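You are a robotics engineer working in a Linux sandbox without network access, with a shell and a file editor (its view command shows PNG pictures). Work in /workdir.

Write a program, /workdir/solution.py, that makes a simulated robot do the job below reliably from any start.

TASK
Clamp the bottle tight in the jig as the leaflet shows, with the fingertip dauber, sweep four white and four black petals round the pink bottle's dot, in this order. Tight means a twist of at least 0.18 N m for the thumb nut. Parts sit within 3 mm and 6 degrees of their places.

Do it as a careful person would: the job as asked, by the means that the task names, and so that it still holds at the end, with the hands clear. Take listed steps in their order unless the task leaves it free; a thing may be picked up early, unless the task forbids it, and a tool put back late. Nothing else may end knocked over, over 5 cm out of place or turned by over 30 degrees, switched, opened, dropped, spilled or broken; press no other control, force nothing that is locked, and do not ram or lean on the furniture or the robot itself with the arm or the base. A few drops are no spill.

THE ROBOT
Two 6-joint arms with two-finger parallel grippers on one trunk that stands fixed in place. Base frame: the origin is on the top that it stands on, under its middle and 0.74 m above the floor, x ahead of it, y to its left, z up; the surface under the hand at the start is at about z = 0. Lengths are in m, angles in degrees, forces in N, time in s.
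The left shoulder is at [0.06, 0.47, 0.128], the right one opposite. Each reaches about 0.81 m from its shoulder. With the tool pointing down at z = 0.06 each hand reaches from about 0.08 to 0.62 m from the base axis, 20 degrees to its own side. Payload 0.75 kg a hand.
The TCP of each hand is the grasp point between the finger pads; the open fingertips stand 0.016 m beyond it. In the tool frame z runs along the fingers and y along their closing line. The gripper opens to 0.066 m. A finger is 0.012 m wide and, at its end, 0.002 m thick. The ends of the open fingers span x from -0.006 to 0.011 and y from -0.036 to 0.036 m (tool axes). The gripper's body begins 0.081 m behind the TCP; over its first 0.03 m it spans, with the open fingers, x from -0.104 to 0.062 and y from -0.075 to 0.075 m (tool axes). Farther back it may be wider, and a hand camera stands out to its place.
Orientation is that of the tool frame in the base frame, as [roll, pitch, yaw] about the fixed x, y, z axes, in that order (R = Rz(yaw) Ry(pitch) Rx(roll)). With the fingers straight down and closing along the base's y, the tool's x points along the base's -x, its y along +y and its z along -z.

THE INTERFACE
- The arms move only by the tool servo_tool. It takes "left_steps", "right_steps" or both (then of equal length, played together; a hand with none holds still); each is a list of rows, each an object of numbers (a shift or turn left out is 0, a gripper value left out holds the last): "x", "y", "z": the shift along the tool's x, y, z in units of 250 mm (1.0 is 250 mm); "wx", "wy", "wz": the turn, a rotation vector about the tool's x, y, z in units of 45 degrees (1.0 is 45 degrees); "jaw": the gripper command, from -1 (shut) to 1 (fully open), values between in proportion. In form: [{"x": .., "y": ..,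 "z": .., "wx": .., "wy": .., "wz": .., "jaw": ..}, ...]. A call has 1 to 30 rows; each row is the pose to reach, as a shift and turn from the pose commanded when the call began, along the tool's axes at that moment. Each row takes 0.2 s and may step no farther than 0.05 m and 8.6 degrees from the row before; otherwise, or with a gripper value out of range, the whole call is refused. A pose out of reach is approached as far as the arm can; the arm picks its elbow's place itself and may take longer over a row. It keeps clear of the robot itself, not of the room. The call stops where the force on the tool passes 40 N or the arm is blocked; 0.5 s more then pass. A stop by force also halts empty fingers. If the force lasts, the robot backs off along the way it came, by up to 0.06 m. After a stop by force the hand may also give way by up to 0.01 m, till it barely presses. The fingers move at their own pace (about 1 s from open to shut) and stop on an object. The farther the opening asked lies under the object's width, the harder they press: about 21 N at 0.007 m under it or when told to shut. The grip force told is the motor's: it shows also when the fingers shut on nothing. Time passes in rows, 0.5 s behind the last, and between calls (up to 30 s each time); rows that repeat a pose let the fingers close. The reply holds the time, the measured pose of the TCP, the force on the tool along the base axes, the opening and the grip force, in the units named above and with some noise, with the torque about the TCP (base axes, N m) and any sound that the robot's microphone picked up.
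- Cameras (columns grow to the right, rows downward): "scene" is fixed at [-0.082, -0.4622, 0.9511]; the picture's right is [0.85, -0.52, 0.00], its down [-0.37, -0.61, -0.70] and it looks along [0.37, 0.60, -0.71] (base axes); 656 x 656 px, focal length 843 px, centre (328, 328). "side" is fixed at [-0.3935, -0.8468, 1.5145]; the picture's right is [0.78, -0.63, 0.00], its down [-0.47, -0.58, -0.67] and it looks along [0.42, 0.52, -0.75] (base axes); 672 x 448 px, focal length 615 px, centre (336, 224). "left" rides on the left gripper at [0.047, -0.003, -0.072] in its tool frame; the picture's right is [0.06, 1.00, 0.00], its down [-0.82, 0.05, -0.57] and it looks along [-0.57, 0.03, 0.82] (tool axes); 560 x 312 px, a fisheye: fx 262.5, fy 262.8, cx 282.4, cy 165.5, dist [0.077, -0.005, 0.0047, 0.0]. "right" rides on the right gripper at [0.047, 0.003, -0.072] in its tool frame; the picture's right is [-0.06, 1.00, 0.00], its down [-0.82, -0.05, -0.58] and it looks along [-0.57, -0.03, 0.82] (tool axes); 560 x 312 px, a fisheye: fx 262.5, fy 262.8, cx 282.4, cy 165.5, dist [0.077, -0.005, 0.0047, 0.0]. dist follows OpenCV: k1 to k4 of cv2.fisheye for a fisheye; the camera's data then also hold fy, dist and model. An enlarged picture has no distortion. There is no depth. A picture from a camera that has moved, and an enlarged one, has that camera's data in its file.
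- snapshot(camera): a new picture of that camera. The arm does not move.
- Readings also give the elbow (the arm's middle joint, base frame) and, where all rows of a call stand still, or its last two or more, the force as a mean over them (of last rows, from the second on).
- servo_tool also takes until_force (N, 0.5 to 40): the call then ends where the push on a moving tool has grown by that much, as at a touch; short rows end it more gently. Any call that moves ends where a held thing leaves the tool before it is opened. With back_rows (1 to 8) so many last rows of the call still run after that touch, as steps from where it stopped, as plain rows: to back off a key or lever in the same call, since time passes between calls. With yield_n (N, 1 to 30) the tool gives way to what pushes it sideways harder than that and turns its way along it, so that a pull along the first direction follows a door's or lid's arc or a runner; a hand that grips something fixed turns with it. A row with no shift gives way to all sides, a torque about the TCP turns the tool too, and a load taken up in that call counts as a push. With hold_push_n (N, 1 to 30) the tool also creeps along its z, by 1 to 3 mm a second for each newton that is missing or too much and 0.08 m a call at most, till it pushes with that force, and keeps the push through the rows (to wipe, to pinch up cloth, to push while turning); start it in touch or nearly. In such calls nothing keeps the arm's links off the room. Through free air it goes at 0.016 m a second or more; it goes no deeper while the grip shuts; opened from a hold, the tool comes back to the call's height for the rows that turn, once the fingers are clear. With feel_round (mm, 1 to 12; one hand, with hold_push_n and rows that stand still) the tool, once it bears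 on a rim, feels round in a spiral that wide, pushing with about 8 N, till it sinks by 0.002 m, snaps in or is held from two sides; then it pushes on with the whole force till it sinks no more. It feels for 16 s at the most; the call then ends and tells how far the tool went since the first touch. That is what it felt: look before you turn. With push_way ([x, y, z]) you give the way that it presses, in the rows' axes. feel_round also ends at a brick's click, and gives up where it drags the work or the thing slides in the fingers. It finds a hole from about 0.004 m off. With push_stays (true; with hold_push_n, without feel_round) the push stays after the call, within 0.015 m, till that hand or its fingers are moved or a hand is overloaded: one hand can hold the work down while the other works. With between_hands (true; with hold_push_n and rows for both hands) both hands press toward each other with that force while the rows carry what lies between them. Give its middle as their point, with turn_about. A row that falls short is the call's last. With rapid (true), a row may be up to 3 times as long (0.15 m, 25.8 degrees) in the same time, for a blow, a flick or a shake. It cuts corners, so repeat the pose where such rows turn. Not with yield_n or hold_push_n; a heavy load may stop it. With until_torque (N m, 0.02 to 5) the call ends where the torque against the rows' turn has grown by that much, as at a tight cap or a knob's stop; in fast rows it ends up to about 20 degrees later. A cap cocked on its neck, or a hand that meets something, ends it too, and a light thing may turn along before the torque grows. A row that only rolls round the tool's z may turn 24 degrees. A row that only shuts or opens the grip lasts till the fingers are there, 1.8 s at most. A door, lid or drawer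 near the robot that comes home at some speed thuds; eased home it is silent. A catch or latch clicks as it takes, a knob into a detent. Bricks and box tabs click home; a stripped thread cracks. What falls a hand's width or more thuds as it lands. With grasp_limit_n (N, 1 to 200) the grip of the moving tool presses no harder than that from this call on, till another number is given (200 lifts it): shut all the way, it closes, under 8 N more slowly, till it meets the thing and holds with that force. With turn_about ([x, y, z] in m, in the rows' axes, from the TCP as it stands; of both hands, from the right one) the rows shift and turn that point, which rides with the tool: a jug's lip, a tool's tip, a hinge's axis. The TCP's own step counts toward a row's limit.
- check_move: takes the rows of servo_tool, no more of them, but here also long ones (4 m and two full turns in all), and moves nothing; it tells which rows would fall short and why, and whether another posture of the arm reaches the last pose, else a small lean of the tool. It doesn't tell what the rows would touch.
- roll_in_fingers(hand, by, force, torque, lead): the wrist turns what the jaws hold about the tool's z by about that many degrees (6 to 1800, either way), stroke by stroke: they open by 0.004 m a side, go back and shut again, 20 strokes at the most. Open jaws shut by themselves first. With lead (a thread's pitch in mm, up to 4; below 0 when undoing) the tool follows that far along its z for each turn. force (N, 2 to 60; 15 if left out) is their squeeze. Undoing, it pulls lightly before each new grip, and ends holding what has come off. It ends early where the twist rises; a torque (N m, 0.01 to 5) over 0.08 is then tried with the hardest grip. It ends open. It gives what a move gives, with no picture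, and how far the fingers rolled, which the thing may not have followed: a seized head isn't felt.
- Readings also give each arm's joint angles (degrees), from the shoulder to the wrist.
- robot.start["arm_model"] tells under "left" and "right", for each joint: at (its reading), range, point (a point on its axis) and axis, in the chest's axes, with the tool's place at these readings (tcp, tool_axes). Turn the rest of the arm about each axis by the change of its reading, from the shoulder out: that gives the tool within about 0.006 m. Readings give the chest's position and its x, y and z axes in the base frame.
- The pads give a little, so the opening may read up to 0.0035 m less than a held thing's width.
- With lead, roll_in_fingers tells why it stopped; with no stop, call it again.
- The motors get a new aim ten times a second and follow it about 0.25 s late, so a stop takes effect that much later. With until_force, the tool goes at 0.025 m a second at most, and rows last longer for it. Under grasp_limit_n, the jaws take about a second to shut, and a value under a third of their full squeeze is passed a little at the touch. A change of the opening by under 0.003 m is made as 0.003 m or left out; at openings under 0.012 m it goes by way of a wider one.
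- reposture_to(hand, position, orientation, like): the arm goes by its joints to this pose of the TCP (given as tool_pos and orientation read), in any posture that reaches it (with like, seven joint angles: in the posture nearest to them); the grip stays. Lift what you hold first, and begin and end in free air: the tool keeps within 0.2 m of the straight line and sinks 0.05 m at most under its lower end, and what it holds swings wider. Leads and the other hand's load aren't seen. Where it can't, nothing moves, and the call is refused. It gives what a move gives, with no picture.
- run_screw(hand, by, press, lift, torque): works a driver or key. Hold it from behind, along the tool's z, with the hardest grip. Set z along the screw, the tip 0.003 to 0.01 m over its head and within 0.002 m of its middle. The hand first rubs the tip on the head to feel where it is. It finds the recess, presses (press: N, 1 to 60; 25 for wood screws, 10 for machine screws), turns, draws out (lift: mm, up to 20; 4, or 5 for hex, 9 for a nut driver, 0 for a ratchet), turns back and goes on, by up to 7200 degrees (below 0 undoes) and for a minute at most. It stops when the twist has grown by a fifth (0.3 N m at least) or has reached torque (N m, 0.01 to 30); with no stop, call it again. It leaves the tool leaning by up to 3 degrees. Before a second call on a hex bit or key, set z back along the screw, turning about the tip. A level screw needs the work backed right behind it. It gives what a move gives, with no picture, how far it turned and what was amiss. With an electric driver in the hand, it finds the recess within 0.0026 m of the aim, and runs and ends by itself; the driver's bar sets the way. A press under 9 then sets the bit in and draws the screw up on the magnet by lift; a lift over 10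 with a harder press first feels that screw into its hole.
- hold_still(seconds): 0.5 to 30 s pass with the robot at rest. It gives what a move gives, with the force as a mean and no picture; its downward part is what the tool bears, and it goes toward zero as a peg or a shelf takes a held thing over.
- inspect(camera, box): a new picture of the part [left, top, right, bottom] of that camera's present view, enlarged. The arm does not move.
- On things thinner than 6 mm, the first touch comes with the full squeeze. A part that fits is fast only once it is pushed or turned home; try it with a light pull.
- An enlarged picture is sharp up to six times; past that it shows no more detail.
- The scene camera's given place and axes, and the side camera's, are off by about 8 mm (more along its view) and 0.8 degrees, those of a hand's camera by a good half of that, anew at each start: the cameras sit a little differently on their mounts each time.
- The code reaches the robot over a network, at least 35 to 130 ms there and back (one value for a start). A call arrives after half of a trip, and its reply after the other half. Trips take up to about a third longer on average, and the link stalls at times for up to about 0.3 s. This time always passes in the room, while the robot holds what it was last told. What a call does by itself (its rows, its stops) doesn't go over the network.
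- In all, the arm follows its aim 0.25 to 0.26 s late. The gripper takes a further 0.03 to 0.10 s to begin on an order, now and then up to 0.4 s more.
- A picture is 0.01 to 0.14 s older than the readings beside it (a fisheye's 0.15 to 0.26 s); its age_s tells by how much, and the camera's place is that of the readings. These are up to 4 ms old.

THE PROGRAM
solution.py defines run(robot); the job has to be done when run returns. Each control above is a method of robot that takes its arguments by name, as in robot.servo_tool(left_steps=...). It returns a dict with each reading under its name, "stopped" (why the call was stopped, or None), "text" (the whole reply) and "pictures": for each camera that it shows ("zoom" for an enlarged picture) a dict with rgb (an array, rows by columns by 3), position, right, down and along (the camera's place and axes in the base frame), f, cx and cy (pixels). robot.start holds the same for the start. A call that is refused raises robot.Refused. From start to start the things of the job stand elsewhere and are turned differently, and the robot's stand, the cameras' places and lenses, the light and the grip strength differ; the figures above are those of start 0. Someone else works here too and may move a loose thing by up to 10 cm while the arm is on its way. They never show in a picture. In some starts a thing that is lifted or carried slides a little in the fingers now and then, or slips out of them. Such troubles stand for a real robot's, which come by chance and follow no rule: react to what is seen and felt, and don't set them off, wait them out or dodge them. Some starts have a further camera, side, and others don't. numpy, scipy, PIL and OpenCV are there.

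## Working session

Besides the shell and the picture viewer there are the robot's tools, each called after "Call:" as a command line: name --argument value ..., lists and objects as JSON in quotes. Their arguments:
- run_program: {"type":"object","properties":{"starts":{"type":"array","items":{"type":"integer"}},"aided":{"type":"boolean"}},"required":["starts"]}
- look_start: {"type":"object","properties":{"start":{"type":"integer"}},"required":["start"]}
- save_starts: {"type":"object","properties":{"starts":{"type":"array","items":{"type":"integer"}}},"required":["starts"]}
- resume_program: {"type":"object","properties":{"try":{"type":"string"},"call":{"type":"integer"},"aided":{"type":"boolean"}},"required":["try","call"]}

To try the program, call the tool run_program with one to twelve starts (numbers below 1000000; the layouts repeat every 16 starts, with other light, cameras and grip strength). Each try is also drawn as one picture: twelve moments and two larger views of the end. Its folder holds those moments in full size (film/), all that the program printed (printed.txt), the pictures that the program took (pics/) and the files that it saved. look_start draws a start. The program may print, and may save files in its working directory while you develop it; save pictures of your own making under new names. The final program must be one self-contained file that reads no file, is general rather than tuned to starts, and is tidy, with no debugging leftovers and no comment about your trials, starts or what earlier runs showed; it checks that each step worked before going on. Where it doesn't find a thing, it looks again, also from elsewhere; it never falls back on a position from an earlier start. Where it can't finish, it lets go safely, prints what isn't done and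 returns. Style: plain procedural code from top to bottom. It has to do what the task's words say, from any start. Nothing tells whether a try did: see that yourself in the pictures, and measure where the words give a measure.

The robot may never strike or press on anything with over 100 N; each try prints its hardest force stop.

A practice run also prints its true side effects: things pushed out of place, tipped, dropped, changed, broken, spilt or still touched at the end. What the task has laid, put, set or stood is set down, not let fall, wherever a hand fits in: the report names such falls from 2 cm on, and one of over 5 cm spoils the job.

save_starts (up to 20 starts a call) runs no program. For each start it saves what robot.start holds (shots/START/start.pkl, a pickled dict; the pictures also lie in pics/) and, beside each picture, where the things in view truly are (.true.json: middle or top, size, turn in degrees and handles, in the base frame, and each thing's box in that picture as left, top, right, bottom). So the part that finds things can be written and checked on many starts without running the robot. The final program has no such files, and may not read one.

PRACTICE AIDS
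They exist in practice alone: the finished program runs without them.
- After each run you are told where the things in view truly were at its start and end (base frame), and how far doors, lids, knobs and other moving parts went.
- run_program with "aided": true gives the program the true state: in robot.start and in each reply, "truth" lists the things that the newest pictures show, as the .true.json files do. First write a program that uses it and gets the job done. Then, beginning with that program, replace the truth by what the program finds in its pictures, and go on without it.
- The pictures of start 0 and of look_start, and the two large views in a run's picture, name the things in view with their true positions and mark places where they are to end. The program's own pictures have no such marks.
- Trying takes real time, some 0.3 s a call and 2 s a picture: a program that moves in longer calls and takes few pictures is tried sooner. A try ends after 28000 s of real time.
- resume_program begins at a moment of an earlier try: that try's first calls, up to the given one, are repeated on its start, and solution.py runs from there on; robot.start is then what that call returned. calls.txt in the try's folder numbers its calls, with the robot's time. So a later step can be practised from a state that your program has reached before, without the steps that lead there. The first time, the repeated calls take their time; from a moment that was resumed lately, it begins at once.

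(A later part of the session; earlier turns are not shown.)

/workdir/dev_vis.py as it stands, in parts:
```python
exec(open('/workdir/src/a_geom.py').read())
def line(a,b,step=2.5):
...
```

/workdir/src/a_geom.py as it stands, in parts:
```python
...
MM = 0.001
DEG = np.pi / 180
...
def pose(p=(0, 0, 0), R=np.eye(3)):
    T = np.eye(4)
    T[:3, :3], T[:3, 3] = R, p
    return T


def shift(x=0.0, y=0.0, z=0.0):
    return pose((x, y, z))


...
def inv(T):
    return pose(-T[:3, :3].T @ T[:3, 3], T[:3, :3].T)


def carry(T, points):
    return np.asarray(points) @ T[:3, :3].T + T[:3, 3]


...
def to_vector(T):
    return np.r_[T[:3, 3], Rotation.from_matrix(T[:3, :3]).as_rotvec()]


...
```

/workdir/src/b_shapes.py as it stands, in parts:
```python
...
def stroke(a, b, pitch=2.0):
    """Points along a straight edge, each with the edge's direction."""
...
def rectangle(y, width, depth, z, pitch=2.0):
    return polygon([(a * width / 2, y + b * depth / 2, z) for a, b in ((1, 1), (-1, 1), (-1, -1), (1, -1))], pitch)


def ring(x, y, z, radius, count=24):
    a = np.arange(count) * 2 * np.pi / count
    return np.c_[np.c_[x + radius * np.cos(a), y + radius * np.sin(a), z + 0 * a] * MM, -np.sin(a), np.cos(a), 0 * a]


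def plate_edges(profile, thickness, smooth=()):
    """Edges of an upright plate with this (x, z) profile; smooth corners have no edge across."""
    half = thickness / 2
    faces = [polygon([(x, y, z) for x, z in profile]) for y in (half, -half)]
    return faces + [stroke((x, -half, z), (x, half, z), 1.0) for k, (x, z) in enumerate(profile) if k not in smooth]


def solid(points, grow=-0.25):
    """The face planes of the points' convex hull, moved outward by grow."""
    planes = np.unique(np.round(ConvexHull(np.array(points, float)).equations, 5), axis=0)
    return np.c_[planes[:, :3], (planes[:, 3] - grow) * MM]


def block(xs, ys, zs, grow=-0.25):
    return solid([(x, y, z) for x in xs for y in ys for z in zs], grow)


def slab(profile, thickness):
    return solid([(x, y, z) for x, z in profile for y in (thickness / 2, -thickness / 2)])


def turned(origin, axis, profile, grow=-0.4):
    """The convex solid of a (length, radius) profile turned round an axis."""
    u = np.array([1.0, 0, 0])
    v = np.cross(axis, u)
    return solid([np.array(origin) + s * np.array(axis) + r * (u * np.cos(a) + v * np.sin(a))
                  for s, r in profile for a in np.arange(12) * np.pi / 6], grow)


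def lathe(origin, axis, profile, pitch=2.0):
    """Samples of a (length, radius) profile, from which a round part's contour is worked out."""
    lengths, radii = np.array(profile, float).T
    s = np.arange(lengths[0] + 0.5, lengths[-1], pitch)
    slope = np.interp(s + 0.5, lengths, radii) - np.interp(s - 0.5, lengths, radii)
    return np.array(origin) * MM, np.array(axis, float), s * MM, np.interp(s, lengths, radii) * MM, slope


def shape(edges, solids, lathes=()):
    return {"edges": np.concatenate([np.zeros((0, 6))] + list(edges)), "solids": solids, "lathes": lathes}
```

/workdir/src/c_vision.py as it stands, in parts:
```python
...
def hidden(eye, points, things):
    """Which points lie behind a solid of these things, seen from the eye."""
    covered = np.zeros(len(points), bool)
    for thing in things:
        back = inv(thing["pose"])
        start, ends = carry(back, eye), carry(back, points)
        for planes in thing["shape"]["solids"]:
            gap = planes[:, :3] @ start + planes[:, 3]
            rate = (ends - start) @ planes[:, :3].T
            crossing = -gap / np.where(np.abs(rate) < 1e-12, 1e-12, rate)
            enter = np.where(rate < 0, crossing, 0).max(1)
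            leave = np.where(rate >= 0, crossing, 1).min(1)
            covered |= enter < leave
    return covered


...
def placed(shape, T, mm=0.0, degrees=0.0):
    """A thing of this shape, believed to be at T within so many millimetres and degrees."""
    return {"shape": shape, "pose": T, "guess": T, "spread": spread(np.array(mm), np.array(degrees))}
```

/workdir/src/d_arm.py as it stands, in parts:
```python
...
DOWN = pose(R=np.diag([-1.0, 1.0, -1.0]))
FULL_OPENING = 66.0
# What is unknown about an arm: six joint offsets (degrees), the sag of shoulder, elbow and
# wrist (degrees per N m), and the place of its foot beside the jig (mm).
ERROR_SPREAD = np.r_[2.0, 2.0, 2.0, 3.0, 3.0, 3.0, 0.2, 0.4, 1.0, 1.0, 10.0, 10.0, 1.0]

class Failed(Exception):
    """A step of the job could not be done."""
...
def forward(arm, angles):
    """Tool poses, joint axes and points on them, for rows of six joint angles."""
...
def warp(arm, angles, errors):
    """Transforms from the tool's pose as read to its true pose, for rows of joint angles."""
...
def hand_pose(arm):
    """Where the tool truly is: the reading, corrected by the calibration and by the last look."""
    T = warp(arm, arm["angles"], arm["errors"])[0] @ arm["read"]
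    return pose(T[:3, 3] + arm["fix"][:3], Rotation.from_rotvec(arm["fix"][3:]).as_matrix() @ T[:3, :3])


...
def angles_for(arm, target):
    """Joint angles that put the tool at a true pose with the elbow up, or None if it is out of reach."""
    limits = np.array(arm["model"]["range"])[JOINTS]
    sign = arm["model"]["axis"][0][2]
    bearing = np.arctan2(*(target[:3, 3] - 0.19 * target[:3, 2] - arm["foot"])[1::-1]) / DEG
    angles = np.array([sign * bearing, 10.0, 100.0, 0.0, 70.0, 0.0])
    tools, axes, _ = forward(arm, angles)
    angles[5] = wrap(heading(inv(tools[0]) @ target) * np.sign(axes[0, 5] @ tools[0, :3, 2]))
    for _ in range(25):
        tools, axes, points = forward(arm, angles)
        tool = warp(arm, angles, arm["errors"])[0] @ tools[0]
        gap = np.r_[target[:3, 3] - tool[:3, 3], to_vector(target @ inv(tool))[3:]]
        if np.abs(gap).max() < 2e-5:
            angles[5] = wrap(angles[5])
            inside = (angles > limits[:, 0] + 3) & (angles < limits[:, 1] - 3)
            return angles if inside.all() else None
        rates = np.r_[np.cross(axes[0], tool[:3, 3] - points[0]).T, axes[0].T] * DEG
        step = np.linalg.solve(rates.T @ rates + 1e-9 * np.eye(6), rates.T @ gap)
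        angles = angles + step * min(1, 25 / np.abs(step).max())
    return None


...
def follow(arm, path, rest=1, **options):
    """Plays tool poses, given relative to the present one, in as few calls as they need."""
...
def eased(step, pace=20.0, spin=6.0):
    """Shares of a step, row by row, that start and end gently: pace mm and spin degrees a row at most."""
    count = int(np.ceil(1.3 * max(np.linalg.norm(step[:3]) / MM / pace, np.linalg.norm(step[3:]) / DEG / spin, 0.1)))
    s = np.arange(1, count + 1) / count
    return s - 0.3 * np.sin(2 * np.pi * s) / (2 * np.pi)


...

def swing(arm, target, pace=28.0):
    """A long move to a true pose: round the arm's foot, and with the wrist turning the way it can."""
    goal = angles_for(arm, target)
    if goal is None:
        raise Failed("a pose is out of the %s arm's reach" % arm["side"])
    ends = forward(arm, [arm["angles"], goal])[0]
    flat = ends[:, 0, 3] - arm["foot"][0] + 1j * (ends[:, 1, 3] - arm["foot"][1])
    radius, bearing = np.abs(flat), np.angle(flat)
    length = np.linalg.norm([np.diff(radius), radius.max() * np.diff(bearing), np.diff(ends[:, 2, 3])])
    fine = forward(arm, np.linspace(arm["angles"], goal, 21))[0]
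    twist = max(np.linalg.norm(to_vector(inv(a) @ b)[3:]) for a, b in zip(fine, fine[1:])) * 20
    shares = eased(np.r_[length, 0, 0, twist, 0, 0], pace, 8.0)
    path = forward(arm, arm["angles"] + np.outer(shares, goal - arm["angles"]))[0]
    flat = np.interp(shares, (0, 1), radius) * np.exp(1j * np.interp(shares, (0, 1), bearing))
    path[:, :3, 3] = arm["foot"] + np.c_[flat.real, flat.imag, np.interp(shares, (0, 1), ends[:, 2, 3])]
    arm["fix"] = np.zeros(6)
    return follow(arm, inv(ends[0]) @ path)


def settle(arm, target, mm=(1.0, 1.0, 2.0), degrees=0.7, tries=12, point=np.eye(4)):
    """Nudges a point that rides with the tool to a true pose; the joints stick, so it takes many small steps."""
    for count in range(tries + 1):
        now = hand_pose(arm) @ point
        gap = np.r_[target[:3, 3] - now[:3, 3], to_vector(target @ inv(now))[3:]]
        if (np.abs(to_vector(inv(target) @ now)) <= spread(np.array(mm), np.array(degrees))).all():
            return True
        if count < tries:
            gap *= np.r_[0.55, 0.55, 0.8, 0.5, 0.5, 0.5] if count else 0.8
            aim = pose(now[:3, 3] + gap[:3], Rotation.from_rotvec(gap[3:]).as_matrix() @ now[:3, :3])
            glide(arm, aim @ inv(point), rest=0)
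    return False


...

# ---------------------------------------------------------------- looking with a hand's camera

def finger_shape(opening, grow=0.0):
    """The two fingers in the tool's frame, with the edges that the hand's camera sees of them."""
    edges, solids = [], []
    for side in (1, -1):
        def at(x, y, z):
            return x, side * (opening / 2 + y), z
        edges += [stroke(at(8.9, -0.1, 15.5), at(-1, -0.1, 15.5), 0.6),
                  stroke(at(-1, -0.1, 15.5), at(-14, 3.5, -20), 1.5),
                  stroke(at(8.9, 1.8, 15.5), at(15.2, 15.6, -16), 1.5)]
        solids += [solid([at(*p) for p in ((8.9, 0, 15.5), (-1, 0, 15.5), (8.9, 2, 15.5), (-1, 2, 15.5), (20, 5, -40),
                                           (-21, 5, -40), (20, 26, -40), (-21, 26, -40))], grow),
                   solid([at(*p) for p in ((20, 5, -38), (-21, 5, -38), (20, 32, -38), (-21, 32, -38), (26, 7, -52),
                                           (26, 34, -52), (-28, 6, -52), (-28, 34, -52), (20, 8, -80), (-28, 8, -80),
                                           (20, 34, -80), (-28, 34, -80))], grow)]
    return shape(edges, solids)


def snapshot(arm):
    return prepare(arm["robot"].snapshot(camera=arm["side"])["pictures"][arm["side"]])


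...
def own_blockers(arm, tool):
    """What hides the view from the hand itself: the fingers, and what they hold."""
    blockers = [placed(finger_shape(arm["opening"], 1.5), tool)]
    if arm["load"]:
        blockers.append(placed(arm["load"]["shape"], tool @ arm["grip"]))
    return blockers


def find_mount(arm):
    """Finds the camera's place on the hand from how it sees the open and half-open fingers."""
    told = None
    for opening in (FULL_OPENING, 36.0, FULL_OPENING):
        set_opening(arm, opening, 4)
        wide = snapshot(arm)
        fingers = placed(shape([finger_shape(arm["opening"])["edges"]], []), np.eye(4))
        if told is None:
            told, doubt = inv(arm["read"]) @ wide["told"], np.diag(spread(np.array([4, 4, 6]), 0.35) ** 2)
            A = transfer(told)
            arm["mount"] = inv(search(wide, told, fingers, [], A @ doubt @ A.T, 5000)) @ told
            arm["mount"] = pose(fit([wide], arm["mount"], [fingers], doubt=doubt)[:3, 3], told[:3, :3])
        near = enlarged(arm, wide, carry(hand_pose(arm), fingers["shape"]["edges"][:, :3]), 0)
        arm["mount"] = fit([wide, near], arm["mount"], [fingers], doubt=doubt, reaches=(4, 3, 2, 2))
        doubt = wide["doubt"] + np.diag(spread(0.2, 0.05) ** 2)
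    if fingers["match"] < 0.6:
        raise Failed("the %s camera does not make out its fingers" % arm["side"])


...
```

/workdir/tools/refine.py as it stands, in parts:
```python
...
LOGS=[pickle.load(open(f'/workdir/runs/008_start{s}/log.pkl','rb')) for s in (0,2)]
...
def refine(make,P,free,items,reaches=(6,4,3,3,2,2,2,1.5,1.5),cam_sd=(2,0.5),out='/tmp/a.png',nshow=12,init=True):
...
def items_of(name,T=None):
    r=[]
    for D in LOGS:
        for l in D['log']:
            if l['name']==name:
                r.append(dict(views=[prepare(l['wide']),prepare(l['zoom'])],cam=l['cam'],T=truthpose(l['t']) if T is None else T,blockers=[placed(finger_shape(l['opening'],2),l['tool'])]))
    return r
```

View /tmp/a.png

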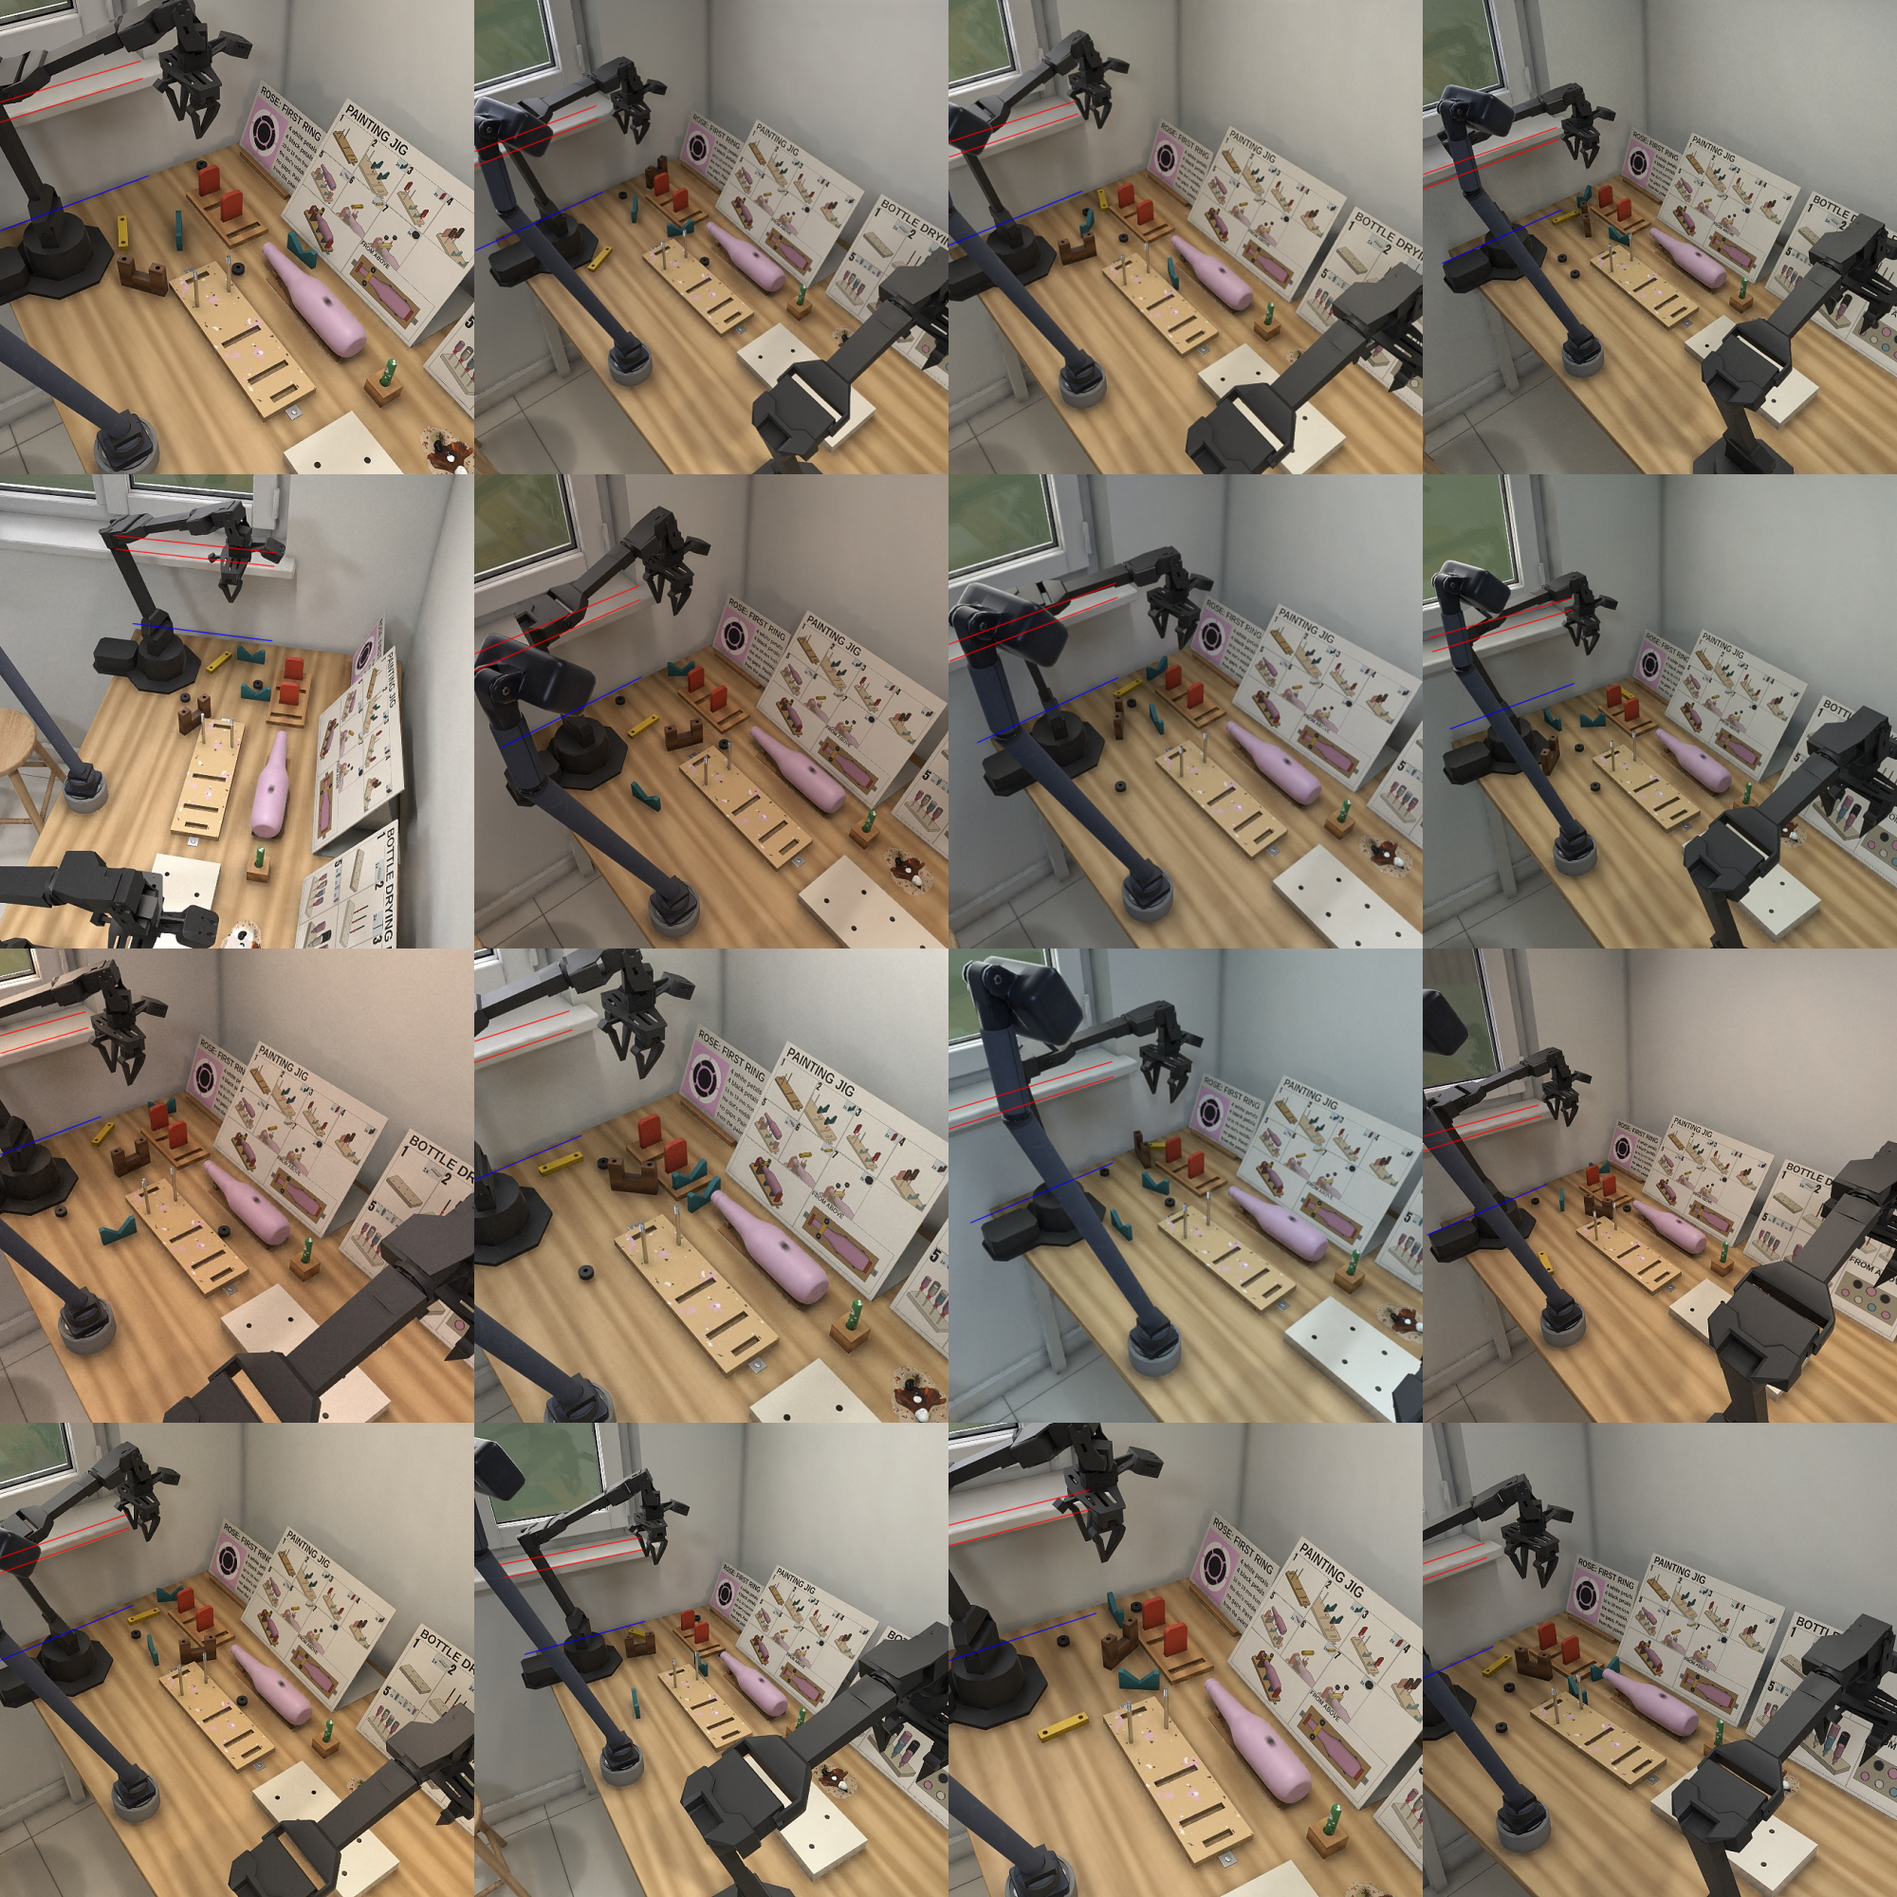

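```bash
cd /workdir; python3 - <<'E'
s=open('src/b_shapes.py').read()
s=s[:s.index('def shape(')]
s=s.replace('''def solid(points, grow=-0.25):
    """The face planes of the points' convex hull, moved outward by grow."""
    planes = np.unique(np.round(ConvexHull(np.array(points, float)).equations, 5), axis=0)
    return np.c_[planes[:, :3], (planes[:, 3] - grow) * MM]
''','''def solid(points, grow=-0.25):
    """The points' convex hull: its face planes, moved outward by grow, and its corners."""
    hull = ConvexHull(np.array(points, float))
    planes = np.unique(np.round(hull.equations, 5), axis=0)
    return {"planes": np.c_[planes[:, :3], (planes[:, 3] - grow) * MM], "corners": hull.points[hull.vertices] * MM}
''')
s+='''def shape(edges, solids, lathes=()):
    return {"edges": np.concatenate([np.zeros((0, 6))] + list(edges)), "solids": solids, "lathes": lathes}


def skin(solids, pitch):
    """Points spread over the surface of solids, about pitch millimetres apart."""
    points = []
    for body in solids:
        for a, b, c in body["corners"][ConvexHull(body["corners"]).simplices]:
            count = int(max(np.linalg.norm(side) for side in (a - b, b - c, c - a)) / (pitch * MM)) + 2
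            u, v = np.triu_indices(count)
            points.append(a + np.outer(u, b - a) / (count - 1) + np.outer(count - 1 - v, c - a) / (count - 1))
    points = np.concatenate([body["corners"] for body in solids] + points)
    return points[np.unique(np.round(points / (0.8 * pitch * MM)), axis=0, return_index=True)[1]]


# ---------------------------------------------------------------- the things of the job

PLATE, SLOT_FLOOR, STUD_TOP = 18.0, 8.0, 123.0     # heights in the jig, whose y runs toward the bottle's neck
STUDS = ((36, 90), (-36, 90))
SLOTS = ((-105, 81), (-15, 81), (-154, 51), (154, 51))
BOTTLE_PROFILE = ((-145, 22), (-142, 27.5), (-137, 31.3), (-130, 33.6), (-120, 35), (-100, 35.5), (-20, 35.5),
                  (-5, 34.9), (5, 32.7), (15, 29), (25, 25.3), (35, 22.5), (45, 21), (70, 18.8), (110, 14.8),
                  (125, 13.5), (145, 13))


def jig_shape():
    edges = [rectangle(0, 110, 350, PLATE, 4), rectangle(0, 110, 350, 0, 8)]
    edges += [rectangle(y, length, 13, PLATE) for y, length in SLOTS] + [ring(x, y, STUD_TOP, 3, 12) for x, y in STUDS]
    studs = [turned((x, y, 0), (0, 0, 1), ((PLATE, 4), (STUD_TOP - 1, 4))) for x, y in STUDS]
    return shape(edges, [block((-55, 55), (-175, 175), (0, PLATE))] + studs,
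                 [lathe((x, y, 0), (0, 0, 1), ((PLATE + 4, 4), (STUD_TOP - 2, 4))) for x, y in STUDS])


def saddle_shape():
    profile = [(-40, 0), (40, 0), (40, 45.5), (30, 45.5), (0, 15.5), (-30, 45.5), (-40, 45.5)]
    halves = [slab([(-side, 0), (40 * side, 0), (40 * side, 45.5), (30 * side, 45.5), (-side, 14.5)], 12)
              for side in (1, -1)]
    return shape(plate_edges(profile, 11.8), halves)


def stop_shape():
    arc = [(14 + 11 * np.cos(a), 67 + 11 * np.sin(a)) for a in np.linspace(0, np.pi / 2, 4)]
    profile = [(-25, 0), (25, 0)] + arc + [(-x, z) for x, z in arc[::-1]]
    return shape(plate_edges(profile, 11.8, smooth=range(2, 10)), [slab(profile, 12)])


def rest_shape():
    profile = [(-48, 0), (48, 0), (48, 74), (20, 74), (20, 35.7), (-20, 35.7), (-20, 74), (-48, 74)]
    posts = [block((20 * side, 48 * side), (-10, 10), (0, 74)) for side in (1, -1)]
    return shape(plate_edges(profile, 19.8) + [ring(x, 0, 74, 4.8, 16) for x, _ in STUDS],
                 posts + [block((-22, 22), (-10, 10), (0, 35.7))])


def bar_shape():
    profile = [(-48, 0), (48, 0), (48, 14), (-48, 14)]
    return shape(plate_edges(profile, 19.8) + [ring(x, 0, 14, 4.8, 16) for x, _ in STUDS], [slab(profile, 20)])


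def nut_shape():
    return shape([ring(0, 0, 17, 13.3, 36), ring(0, 0, 17, 4.2, 16), ring(0, 0, 5.5, 13.7, 36)],
                 [turned((0, 0, 0), (0, 0, 1), ((0, 7), (5.5, 13.7), (16, 13.7), (17, 13.3)))],
                 [lathe((0, 0, 0), (0, 0, 1), ((5.5, 13.7), (16, 13.7)), 1.0)])


def bottle_shape():
    """The bottle lies along y, with its middle at the origin."""
    pieces = [turned((0, 0, 0), (0, 1, 0), BOTTLE_PROFILE[a:b], -0.8) for a, b in ((0, 10), (9, 12), (11, 17))]
    ends = [ring(0, 0, s, r, 20)[:, [0, 2, 1, 3, 5, 4]] for s, r in ((-145, 22), (145, 12.5))]
    return shape(ends, pieces, [lathe((0, 0, 0), (0, 1, 0), BOTTLE_PROFILE[:-1])])


def rack_shape():
    return shape([rectangle(0, 100, 200, 14, 3)] + [rectangle(y, 84, 14, 14) for y in (-75, 25)],
                 [block((-50, 50), (-100, 100), (0, 14))])
'''
open('src/b_shapes.py','w').write(s)
s=open('src/c_vision.py').read()
s=s.replace('''        for planes in thing["shape"]["solids"]:
            gap''','''        for body in thing["shape"]["solids"]:
            planes = body["planes"]
            gap''')
open('src/c_vision.py','w').write(s)
E
cat > /tmp/r4.py <<'E'
exec(open('/workdir/tools/refine.py').read())
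for D in LOGS:
    for l in D['log']:
        l['cam']=shift(0,-0.006,0.004)@l['cam'];l['tool']=shift(0,-0.006,0.004)@l['tool']
def rack(p):
    return shape([rectangle(0,p['W'],p['L'],p['H'],3),rectangle(0,p['W'],p['L'],0,3)]+[rectangle(y,p['ws'],p['d'],p['H']) for y in(-75,25)]+[rectangle(y,p['we'],p['d'],p['H']) for y in(-25,75)],[block((-50,50),(-100,100),(0,p['H']))])
its=items_of('end stop',shift(0.43,0.41,0))
for it in its: it['blockers']+=[placed(stop_shape(),shift(0.43,y,0.004)) for y in(0.385,0.485)]
refine(rack,dict(W=100.1,L=200.1,H=14,ws=82.1,we=52.1,d=14.1),['W','L','H','ws','we','d'],its,out='/tmp/a.png',nshow=4,cam_sd=(2,0.3))
print([len(skin(f()['solids'],6)) for f in(saddle_shape,stop_shape,rest_shape,bar_shape,nut_shape,bottle_shape)])
E
python3 /tmp/r4.py
```

```text
{'W': 99.71, 'L': 199.29, 'H': 13.81, 'ws': 82.6, 'we': 52.42, 'd': 14.66} med px 0.38
 sd [0.1  0.16 0.25 0.14 0.2  0.04]
[[ 2.08 -5.89  1.86 -0.13 -0.11 -0.2 ]
 [ 2.41 -6.43  1.43 -0.18 -0.15 -0.2 ]
 [ 3.36 -5.95  0.5  -0.12 -0.3  -0.1 ]
 [ 3.15 -6.76  1.81 -0.02 -0.21 -0.18]
 [ 3.8  -5.8   0.13 -0.12 -0.37 -0.23]
 [ 3.96 -5.73  0.96 -0.07 -0.29  0.06]
 [ 0.77 -6.08  1.13 -0.23  0.07 -0.15]
 [ 1.81 -6.5   0.74 -0.2  -0.08 -0.17]
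 [ 2.49 -5.97 -0.06 -0.15 -0.18 -0.06]
 [ 2.79 -6.66  0.97 -0.08 -0.12 -0.14]
 [ 2.66 -5.71 -0.7  -0.14 -0.21 -0.22]
 [ 2.4  -5.98 -0.03 -0.06 -0.15  0.07]]
[338, 410, 850, 264, 122, 2334]
```

View /tmp/a.png

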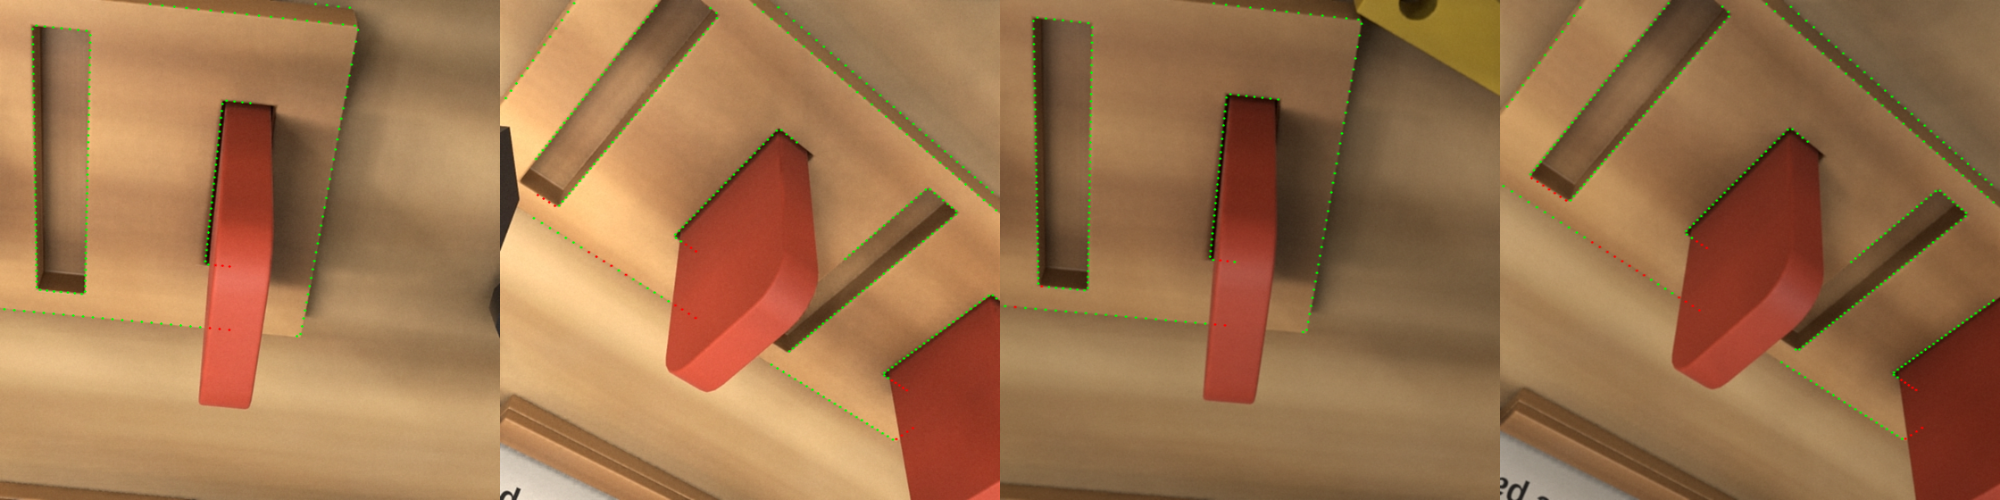

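```bash
cd /workdir; python3 - <<'E'
s=open('src/b_shapes.py').read()
s=s.replace("[rectangle(y, 84, 14, 14) for y in (-75, 25)]","[rectangle(y, length, 15, 14) for y, length in slots]").replace("def rack_shape():\n","def rack_shape():\n    slots = ((-75, 83), (-25, 53), (25, 83), (75, 53))\n")
open('src/b_shapes.py','w').write(s)
s=open('src/d_arm.py').read()
a=s.index('def swing(');b=s.index('def settle(')
s=s[:a]+s[b:]
a=s.index('\n# ---------------------------------------------------------------- looking with')
open('src/f_look.py','w').write(s[a:])
s=s[:a]
s=s.replace('''            inside = (angles > limits[:, 0] + 3) & (angles < limits[:, 1] - 3)
            return angles if inside.all() else None''','''            inside = (angles > limits[:, 0] + 3) & (angles < limits[:, 1] - 3)
            return angles if inside.all() and np.linalg.norm(points[0, 4] - points[0, 1]) < WRIST_REACH else None''')
s=s.replace("FULL_OPENING = 66.0\n","FULL_OPENING = 66.0\nWRIST_REACH = 0.597                    # from the shoulder, with the elbow still a little bent\nTIPS = shift(3.9 * MM, 0, 15.5 * MM)   # the point between the fingertips, in the tool's frame\n")
open('src/d_arm.py','w').write(s)
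E
cat > src/e_plan.py <<'E'

# ---------------------------------------------------------------- keeping clear

def finger_solids(opening, grow):
    sections = (((8.9, -1), (0, 2), 15.5), ((20, -21), (5, 26), -39), ((26, -28), (6, 34), -52), ((20, -28), (8, 34), -80))
    return [solid([(x, side * (opening / 2 + y), z) for xs, ys, z in piece for x in xs for y in ys], grow)
            for side in (1, -1) for piece in (sections[:2], sections[1:])]


@cache
def hand_skin(opening):
    """Points on the fingers, the rail, the camera, the mount opposite it and the wrist, in the tool's frame."""
    body = (((-28, 26), (-75, 75), (-115, -81)), ((35, 62), (-12, 12), (-88, -64)),
            ((-104, -55), (-23, 23), (-140, -98)), ((-32, 32), (-35, 35), (-230, -115)))
    return np.concatenate([skin(finger_solids(opening, 0), 6), skin([block(*ranges) for ranges in body], 13)])


def distance_to(things, points):
    """The least distance of points from the things' solids; below zero where they reach into one."""
    least = 0.05
    for thing in things:
        local = carry(inv(thing["pose"]), points)
        for body in thing["shape"]["solids"]:
            low, high = body["corners"].min(0), body["corners"].max(0)
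            near = local[((local > low - least) & (local < high + least)).all(1)]
            if len(near):
                least = min(least, (near @ body["planes"][:, :3].T + body["planes"][:, 3]).max(1).min())
    return least


def obstacles(arm, room, *spared):
    """All that the arm must keep off: the fixtures, its own foot, and the parts but for the held and spared ones."""
    foot = shape([], [turned((0, 0, 0), (0, 0, 1), ((0, radius), (height, radius)))
                      for radius, height in ((106, 22), (74, 82), (55, 150))])
    parts = [part for part in room["parts"] if not any(part is other for other in (arm["load"], *spared))]
    return room["fixtures"] + parts + [placed(foot, pose(arm["foot"]))]


def clearance(arm, room, angles, things, opening, cargo=None):
    """How far the hand, points that it carries and the arm's links are from everything, at these joint angles."""
    tools, axes, points = forward(arm, angles)
    tool = warp(arm, angles, arm["errors"])[0] @ tools[0]
    hand = hand_skin(round(opening))
    hand = carry(tool, hand if cargo is None else np.concatenate([hand, cargo]))
    shoulder, elbow, wrist = points[0, [1, 2, 4]] + arm["errors"][10:] * MM
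    knee = shoulder + Rotation.from_rotvec(-11.3 * DEG * axes[0, 1]).apply(elbow - shoulder)
    links = np.concatenate([np.linspace(shoulder, knee, 16), np.linspace(elbow, wrist, 12)])
    upper_arm = np.linalg.norm(hand[::3, None] - links[:12], axis=-1).min() - 0.03
    return min(distance_to(things + room["walls"], hand), distance_to(room["walls"], links) - 0.022,
               hand[:, 2].min() + 0.007, upper_arm)


def cargo_of(arm):
    return carry(arm["grip"], arm["load"]["kind"]["skin"]) if arm["load"] else None


def swing(arm, goal, pace=28.0):
    """A long move, in which all joints turn evenly to the goal's angles."""
    fine = forward(arm, np.linspace(arm["angles"], goal, 21))[0]
    length, twist = (20 * max(np.linalg.norm(to_vector(inv(a) @ b)[part]) for a, b in zip(fine, fine[1:]))
                     for part in (slice(3), slice(3, 6)))
    shares = eased(np.r_[length, 0, 0, twist, 0, 0], pace, 8.0)
    arm["fix"] = np.zeros(6)
    reply = follow(arm, inv(fine[0]) @ forward(arm, arm["angles"] + np.outer(shares, goal - arm["angles"]))[0])
    if reply["stopped"]:
        debug("swing stopped:", reply["stopped"])
    return reply


def travel(arm, room, target, pace=28.0):
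    """Goes to a true pose on a way that is clear, if need be over raised points near the start and the goal."""
    ends = [arm["angles"], angles_for(arm, target)]
    if ends[1] is None:
        raise Failed("a pose is out of the %s arm's reach" % arm["side"])
    things, cargo, rng = obstacles(arm, room), cargo_of(arm), np.random.default_rng(0)

    def leeway(angles):
        return clearance(arm, room, angles, things, arm["opening"], cargo)

    def is_clear(a, b, needed):
        shares = np.linspace(0, 1, int(np.abs(b - a)[:5].sum() / 2.5 + abs(b - a)[5] / 10) + 3)[1:-1]
        return all(leeway(a + s * (b - a)) > np.interp(s, (0, 0.15, 0.85, 1), needed) for s in rng.permutation(shares))

    def raised(tool, boldness):
        offset = np.r_[rng.normal(0, 0.05 * boldness, 2), rng.uniform(0.02, 0.08 + 0.15 * boldness)]
        return angles_for(arm, pose(offset) @ tool)

    tight = [min(leeway(angles) - 0.002, 0.012) for angles in ends]
    for attempt in range(400):
        free = 0.022 - 0.012 * attempt / 400
        vias = [raised(tool, min(attempt / 40, 1)) for tool in (hand_pose(arm), target) if attempt and rng.random() < 0.7]
        if any(angles is None or leeway(angles) < free for angles in vias):
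            continue
        way, margins = [ends[0], *vias, ends[1]], [tight[0], *[free] * len(vias), tight[1]]
        short = np.abs(ends[1] - ends[0]).max() < 12
        middle = min(tight) if short else free
        if all(is_clear(way[k], way[k + 1], (margins[k], middle, middle, margins[k + 1])) for k in range(len(way) - 1)):
            debug("travel attempt", attempt, "vias", len(vias), "ends", np.array(tight) / MM)
            return not any(swing(arm, angles, pace)["stopped"] for angles in way[1:])
    raise Failed("the %s arm finds no clear way" % arm["side"])
E
python3 - <<'E'
s=open('/workdir/src/a_geom.py').read()
s="from functools import cache\nfrom itertools import product\n\n"+s
open('/workdir/src/a_geom.py','w').write(s)
s=open('/workdir/src/f_look.py').read()
a=s.index('def finger_shape');b=s.index('def snapshot')
s=s[:a]+'''def finger_edges(opening):
    """The edges of the two fingers that the hand's camera sees, in the tool's frame."""
    lines = (((8.9, -0.1, 15.5), (-1, -0.1, 15.5), 0.6), ((-1, -0.1, 15.5), (-14, 3.5, -20), 1.5),
             ((8.9, 1.8, 15.5), (15.2, 15.6, -16), 1.5))
    return [stroke(*[(x, side * (opening / 2 + y), z) for x, y, z in (a, b)], pitch)
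            for side in (1, -1) for a, b, pitch in lines]


'''+s[b:]
s=s.replace('placed(finger_shape(arm["opening"], 1.5), tool)','placed(shape([], finger_solids(arm["opening"], 1.0)), tool)')
s=s.replace('shape([finger_shape(arm["opening"])["edges"]], [])','shape(finger_edges(arm["opening"]), [])')
open('/workdir/src/f_look.py','w').write(s)
E
cat src/f_look.py | head -60
```

```text
# ---------------------------------------------------------------- looking with a hand's camera

def finger_edges(opening):
    """The edges of the two fingers that the hand's camera sees, in the tool's frame."""
    lines = (((8.9, -0.1, 15.5), (-1, -0.1, 15.5), 0.6), ((-1, -0.1, 15.5), (-14, 3.5, -20), 1.5),
             ((8.9, 1.8, 15.5), (15.2, 15.6, -16), 1.5))
    return [stroke(*[(x, side * (opening / 2 + y), z) for x, y, z in (a, b)], pitch)
            for side in (1, -1) for a, b, pitch in lines]


def snapshot(arm):
    return prepare(arm["robot"].snapshot(camera=arm["side"])["pictures"][arm["side"]])


def enlarged(arm, wide, points, margin=12):
    """An enlarged picture of the part of the hand camera's view that holds these points."""
    pixels = project(wide, carry(inv(hand_pose(arm) @ arm["mount"]), points))
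    rows, columns = wide["rgb"].shape[:2]
    low, high = (np.clip(end, 0, [columns, rows]) for end in (pixels.min(0), pixels.max(0)))
    half = np.clip((high - low).max() / 2 + margin, 50, 150)
    middle = np.clip((low + high) / 2, half, [columns - half, rows - half])
    box = [int(value) for value in np.r_[middle - half, middle + half]]
    return prepare(arm["robot"].inspect(camera=arm["side"], box=box)["pictures"]["zoom"])


def own_blockers(arm, tool):
    """What hides the view from the hand itself: the fingers, and what they hold."""
    blockers = [placed(shape([], finger_solids(arm["opening"], 1.0)), tool)]
    if arm["load"]:
        blockers.append(placed(arm["load"]["shape"], tool @ arm["grip"]))
    return blockers


def find_mount(arm):
    """Finds the camera's place on the hand from how it sees the open and half-open fingers."""
    told = None
    for opening in (FULL_OPENING, 36.0, FULL_OPENING):
        set_opening(arm, opening, 4)
        wide = snapshot(arm)
        fingers = placed(shape(finger_edges(arm["opening"]), []), np.eye(4))
        if told is None:
            told, doubt = inv(arm["read"]) @ wide["told"], np.diag(spread(np.array([4, 4, 6]), 0.35) ** 2)
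            A = transfer(told)
            arm["mount"] = inv(search(wide, told, fingers, [], A @ doubt @ A.T, 5000)) @ told
            arm["mount"] = pose(fit([wide], arm["mount"], [fingers], doubt=doubt)[:3, 3], told[:3, :3])
        near = enlarged(arm, wide, carry(hand_pose(arm), fingers["shape"]["edges"][:, :3]), 0)
        arm["mount"] = fit([wide, near], arm["mount"], [fingers], doubt=doubt, reaches=(4, 3, 2, 2))
        doubt = wide["doubt"] + np.diag(spread(0.2, 0.05) ** 2)
    if fingers["match"] < 0.6:
        raise Failed("the %s camera does not make out its fingers" % arm["side"])


def camera_doubt(arm):
    A = transfer(inv(arm["mount"]))
    return A @ pose_doubt(arm) @ A.T


def sight_jig(arm, jig, blockers=(), wide_search=False):
    """Finds the tool's true pose from the jig's edges, and adds it to the arm's calibration."""
```

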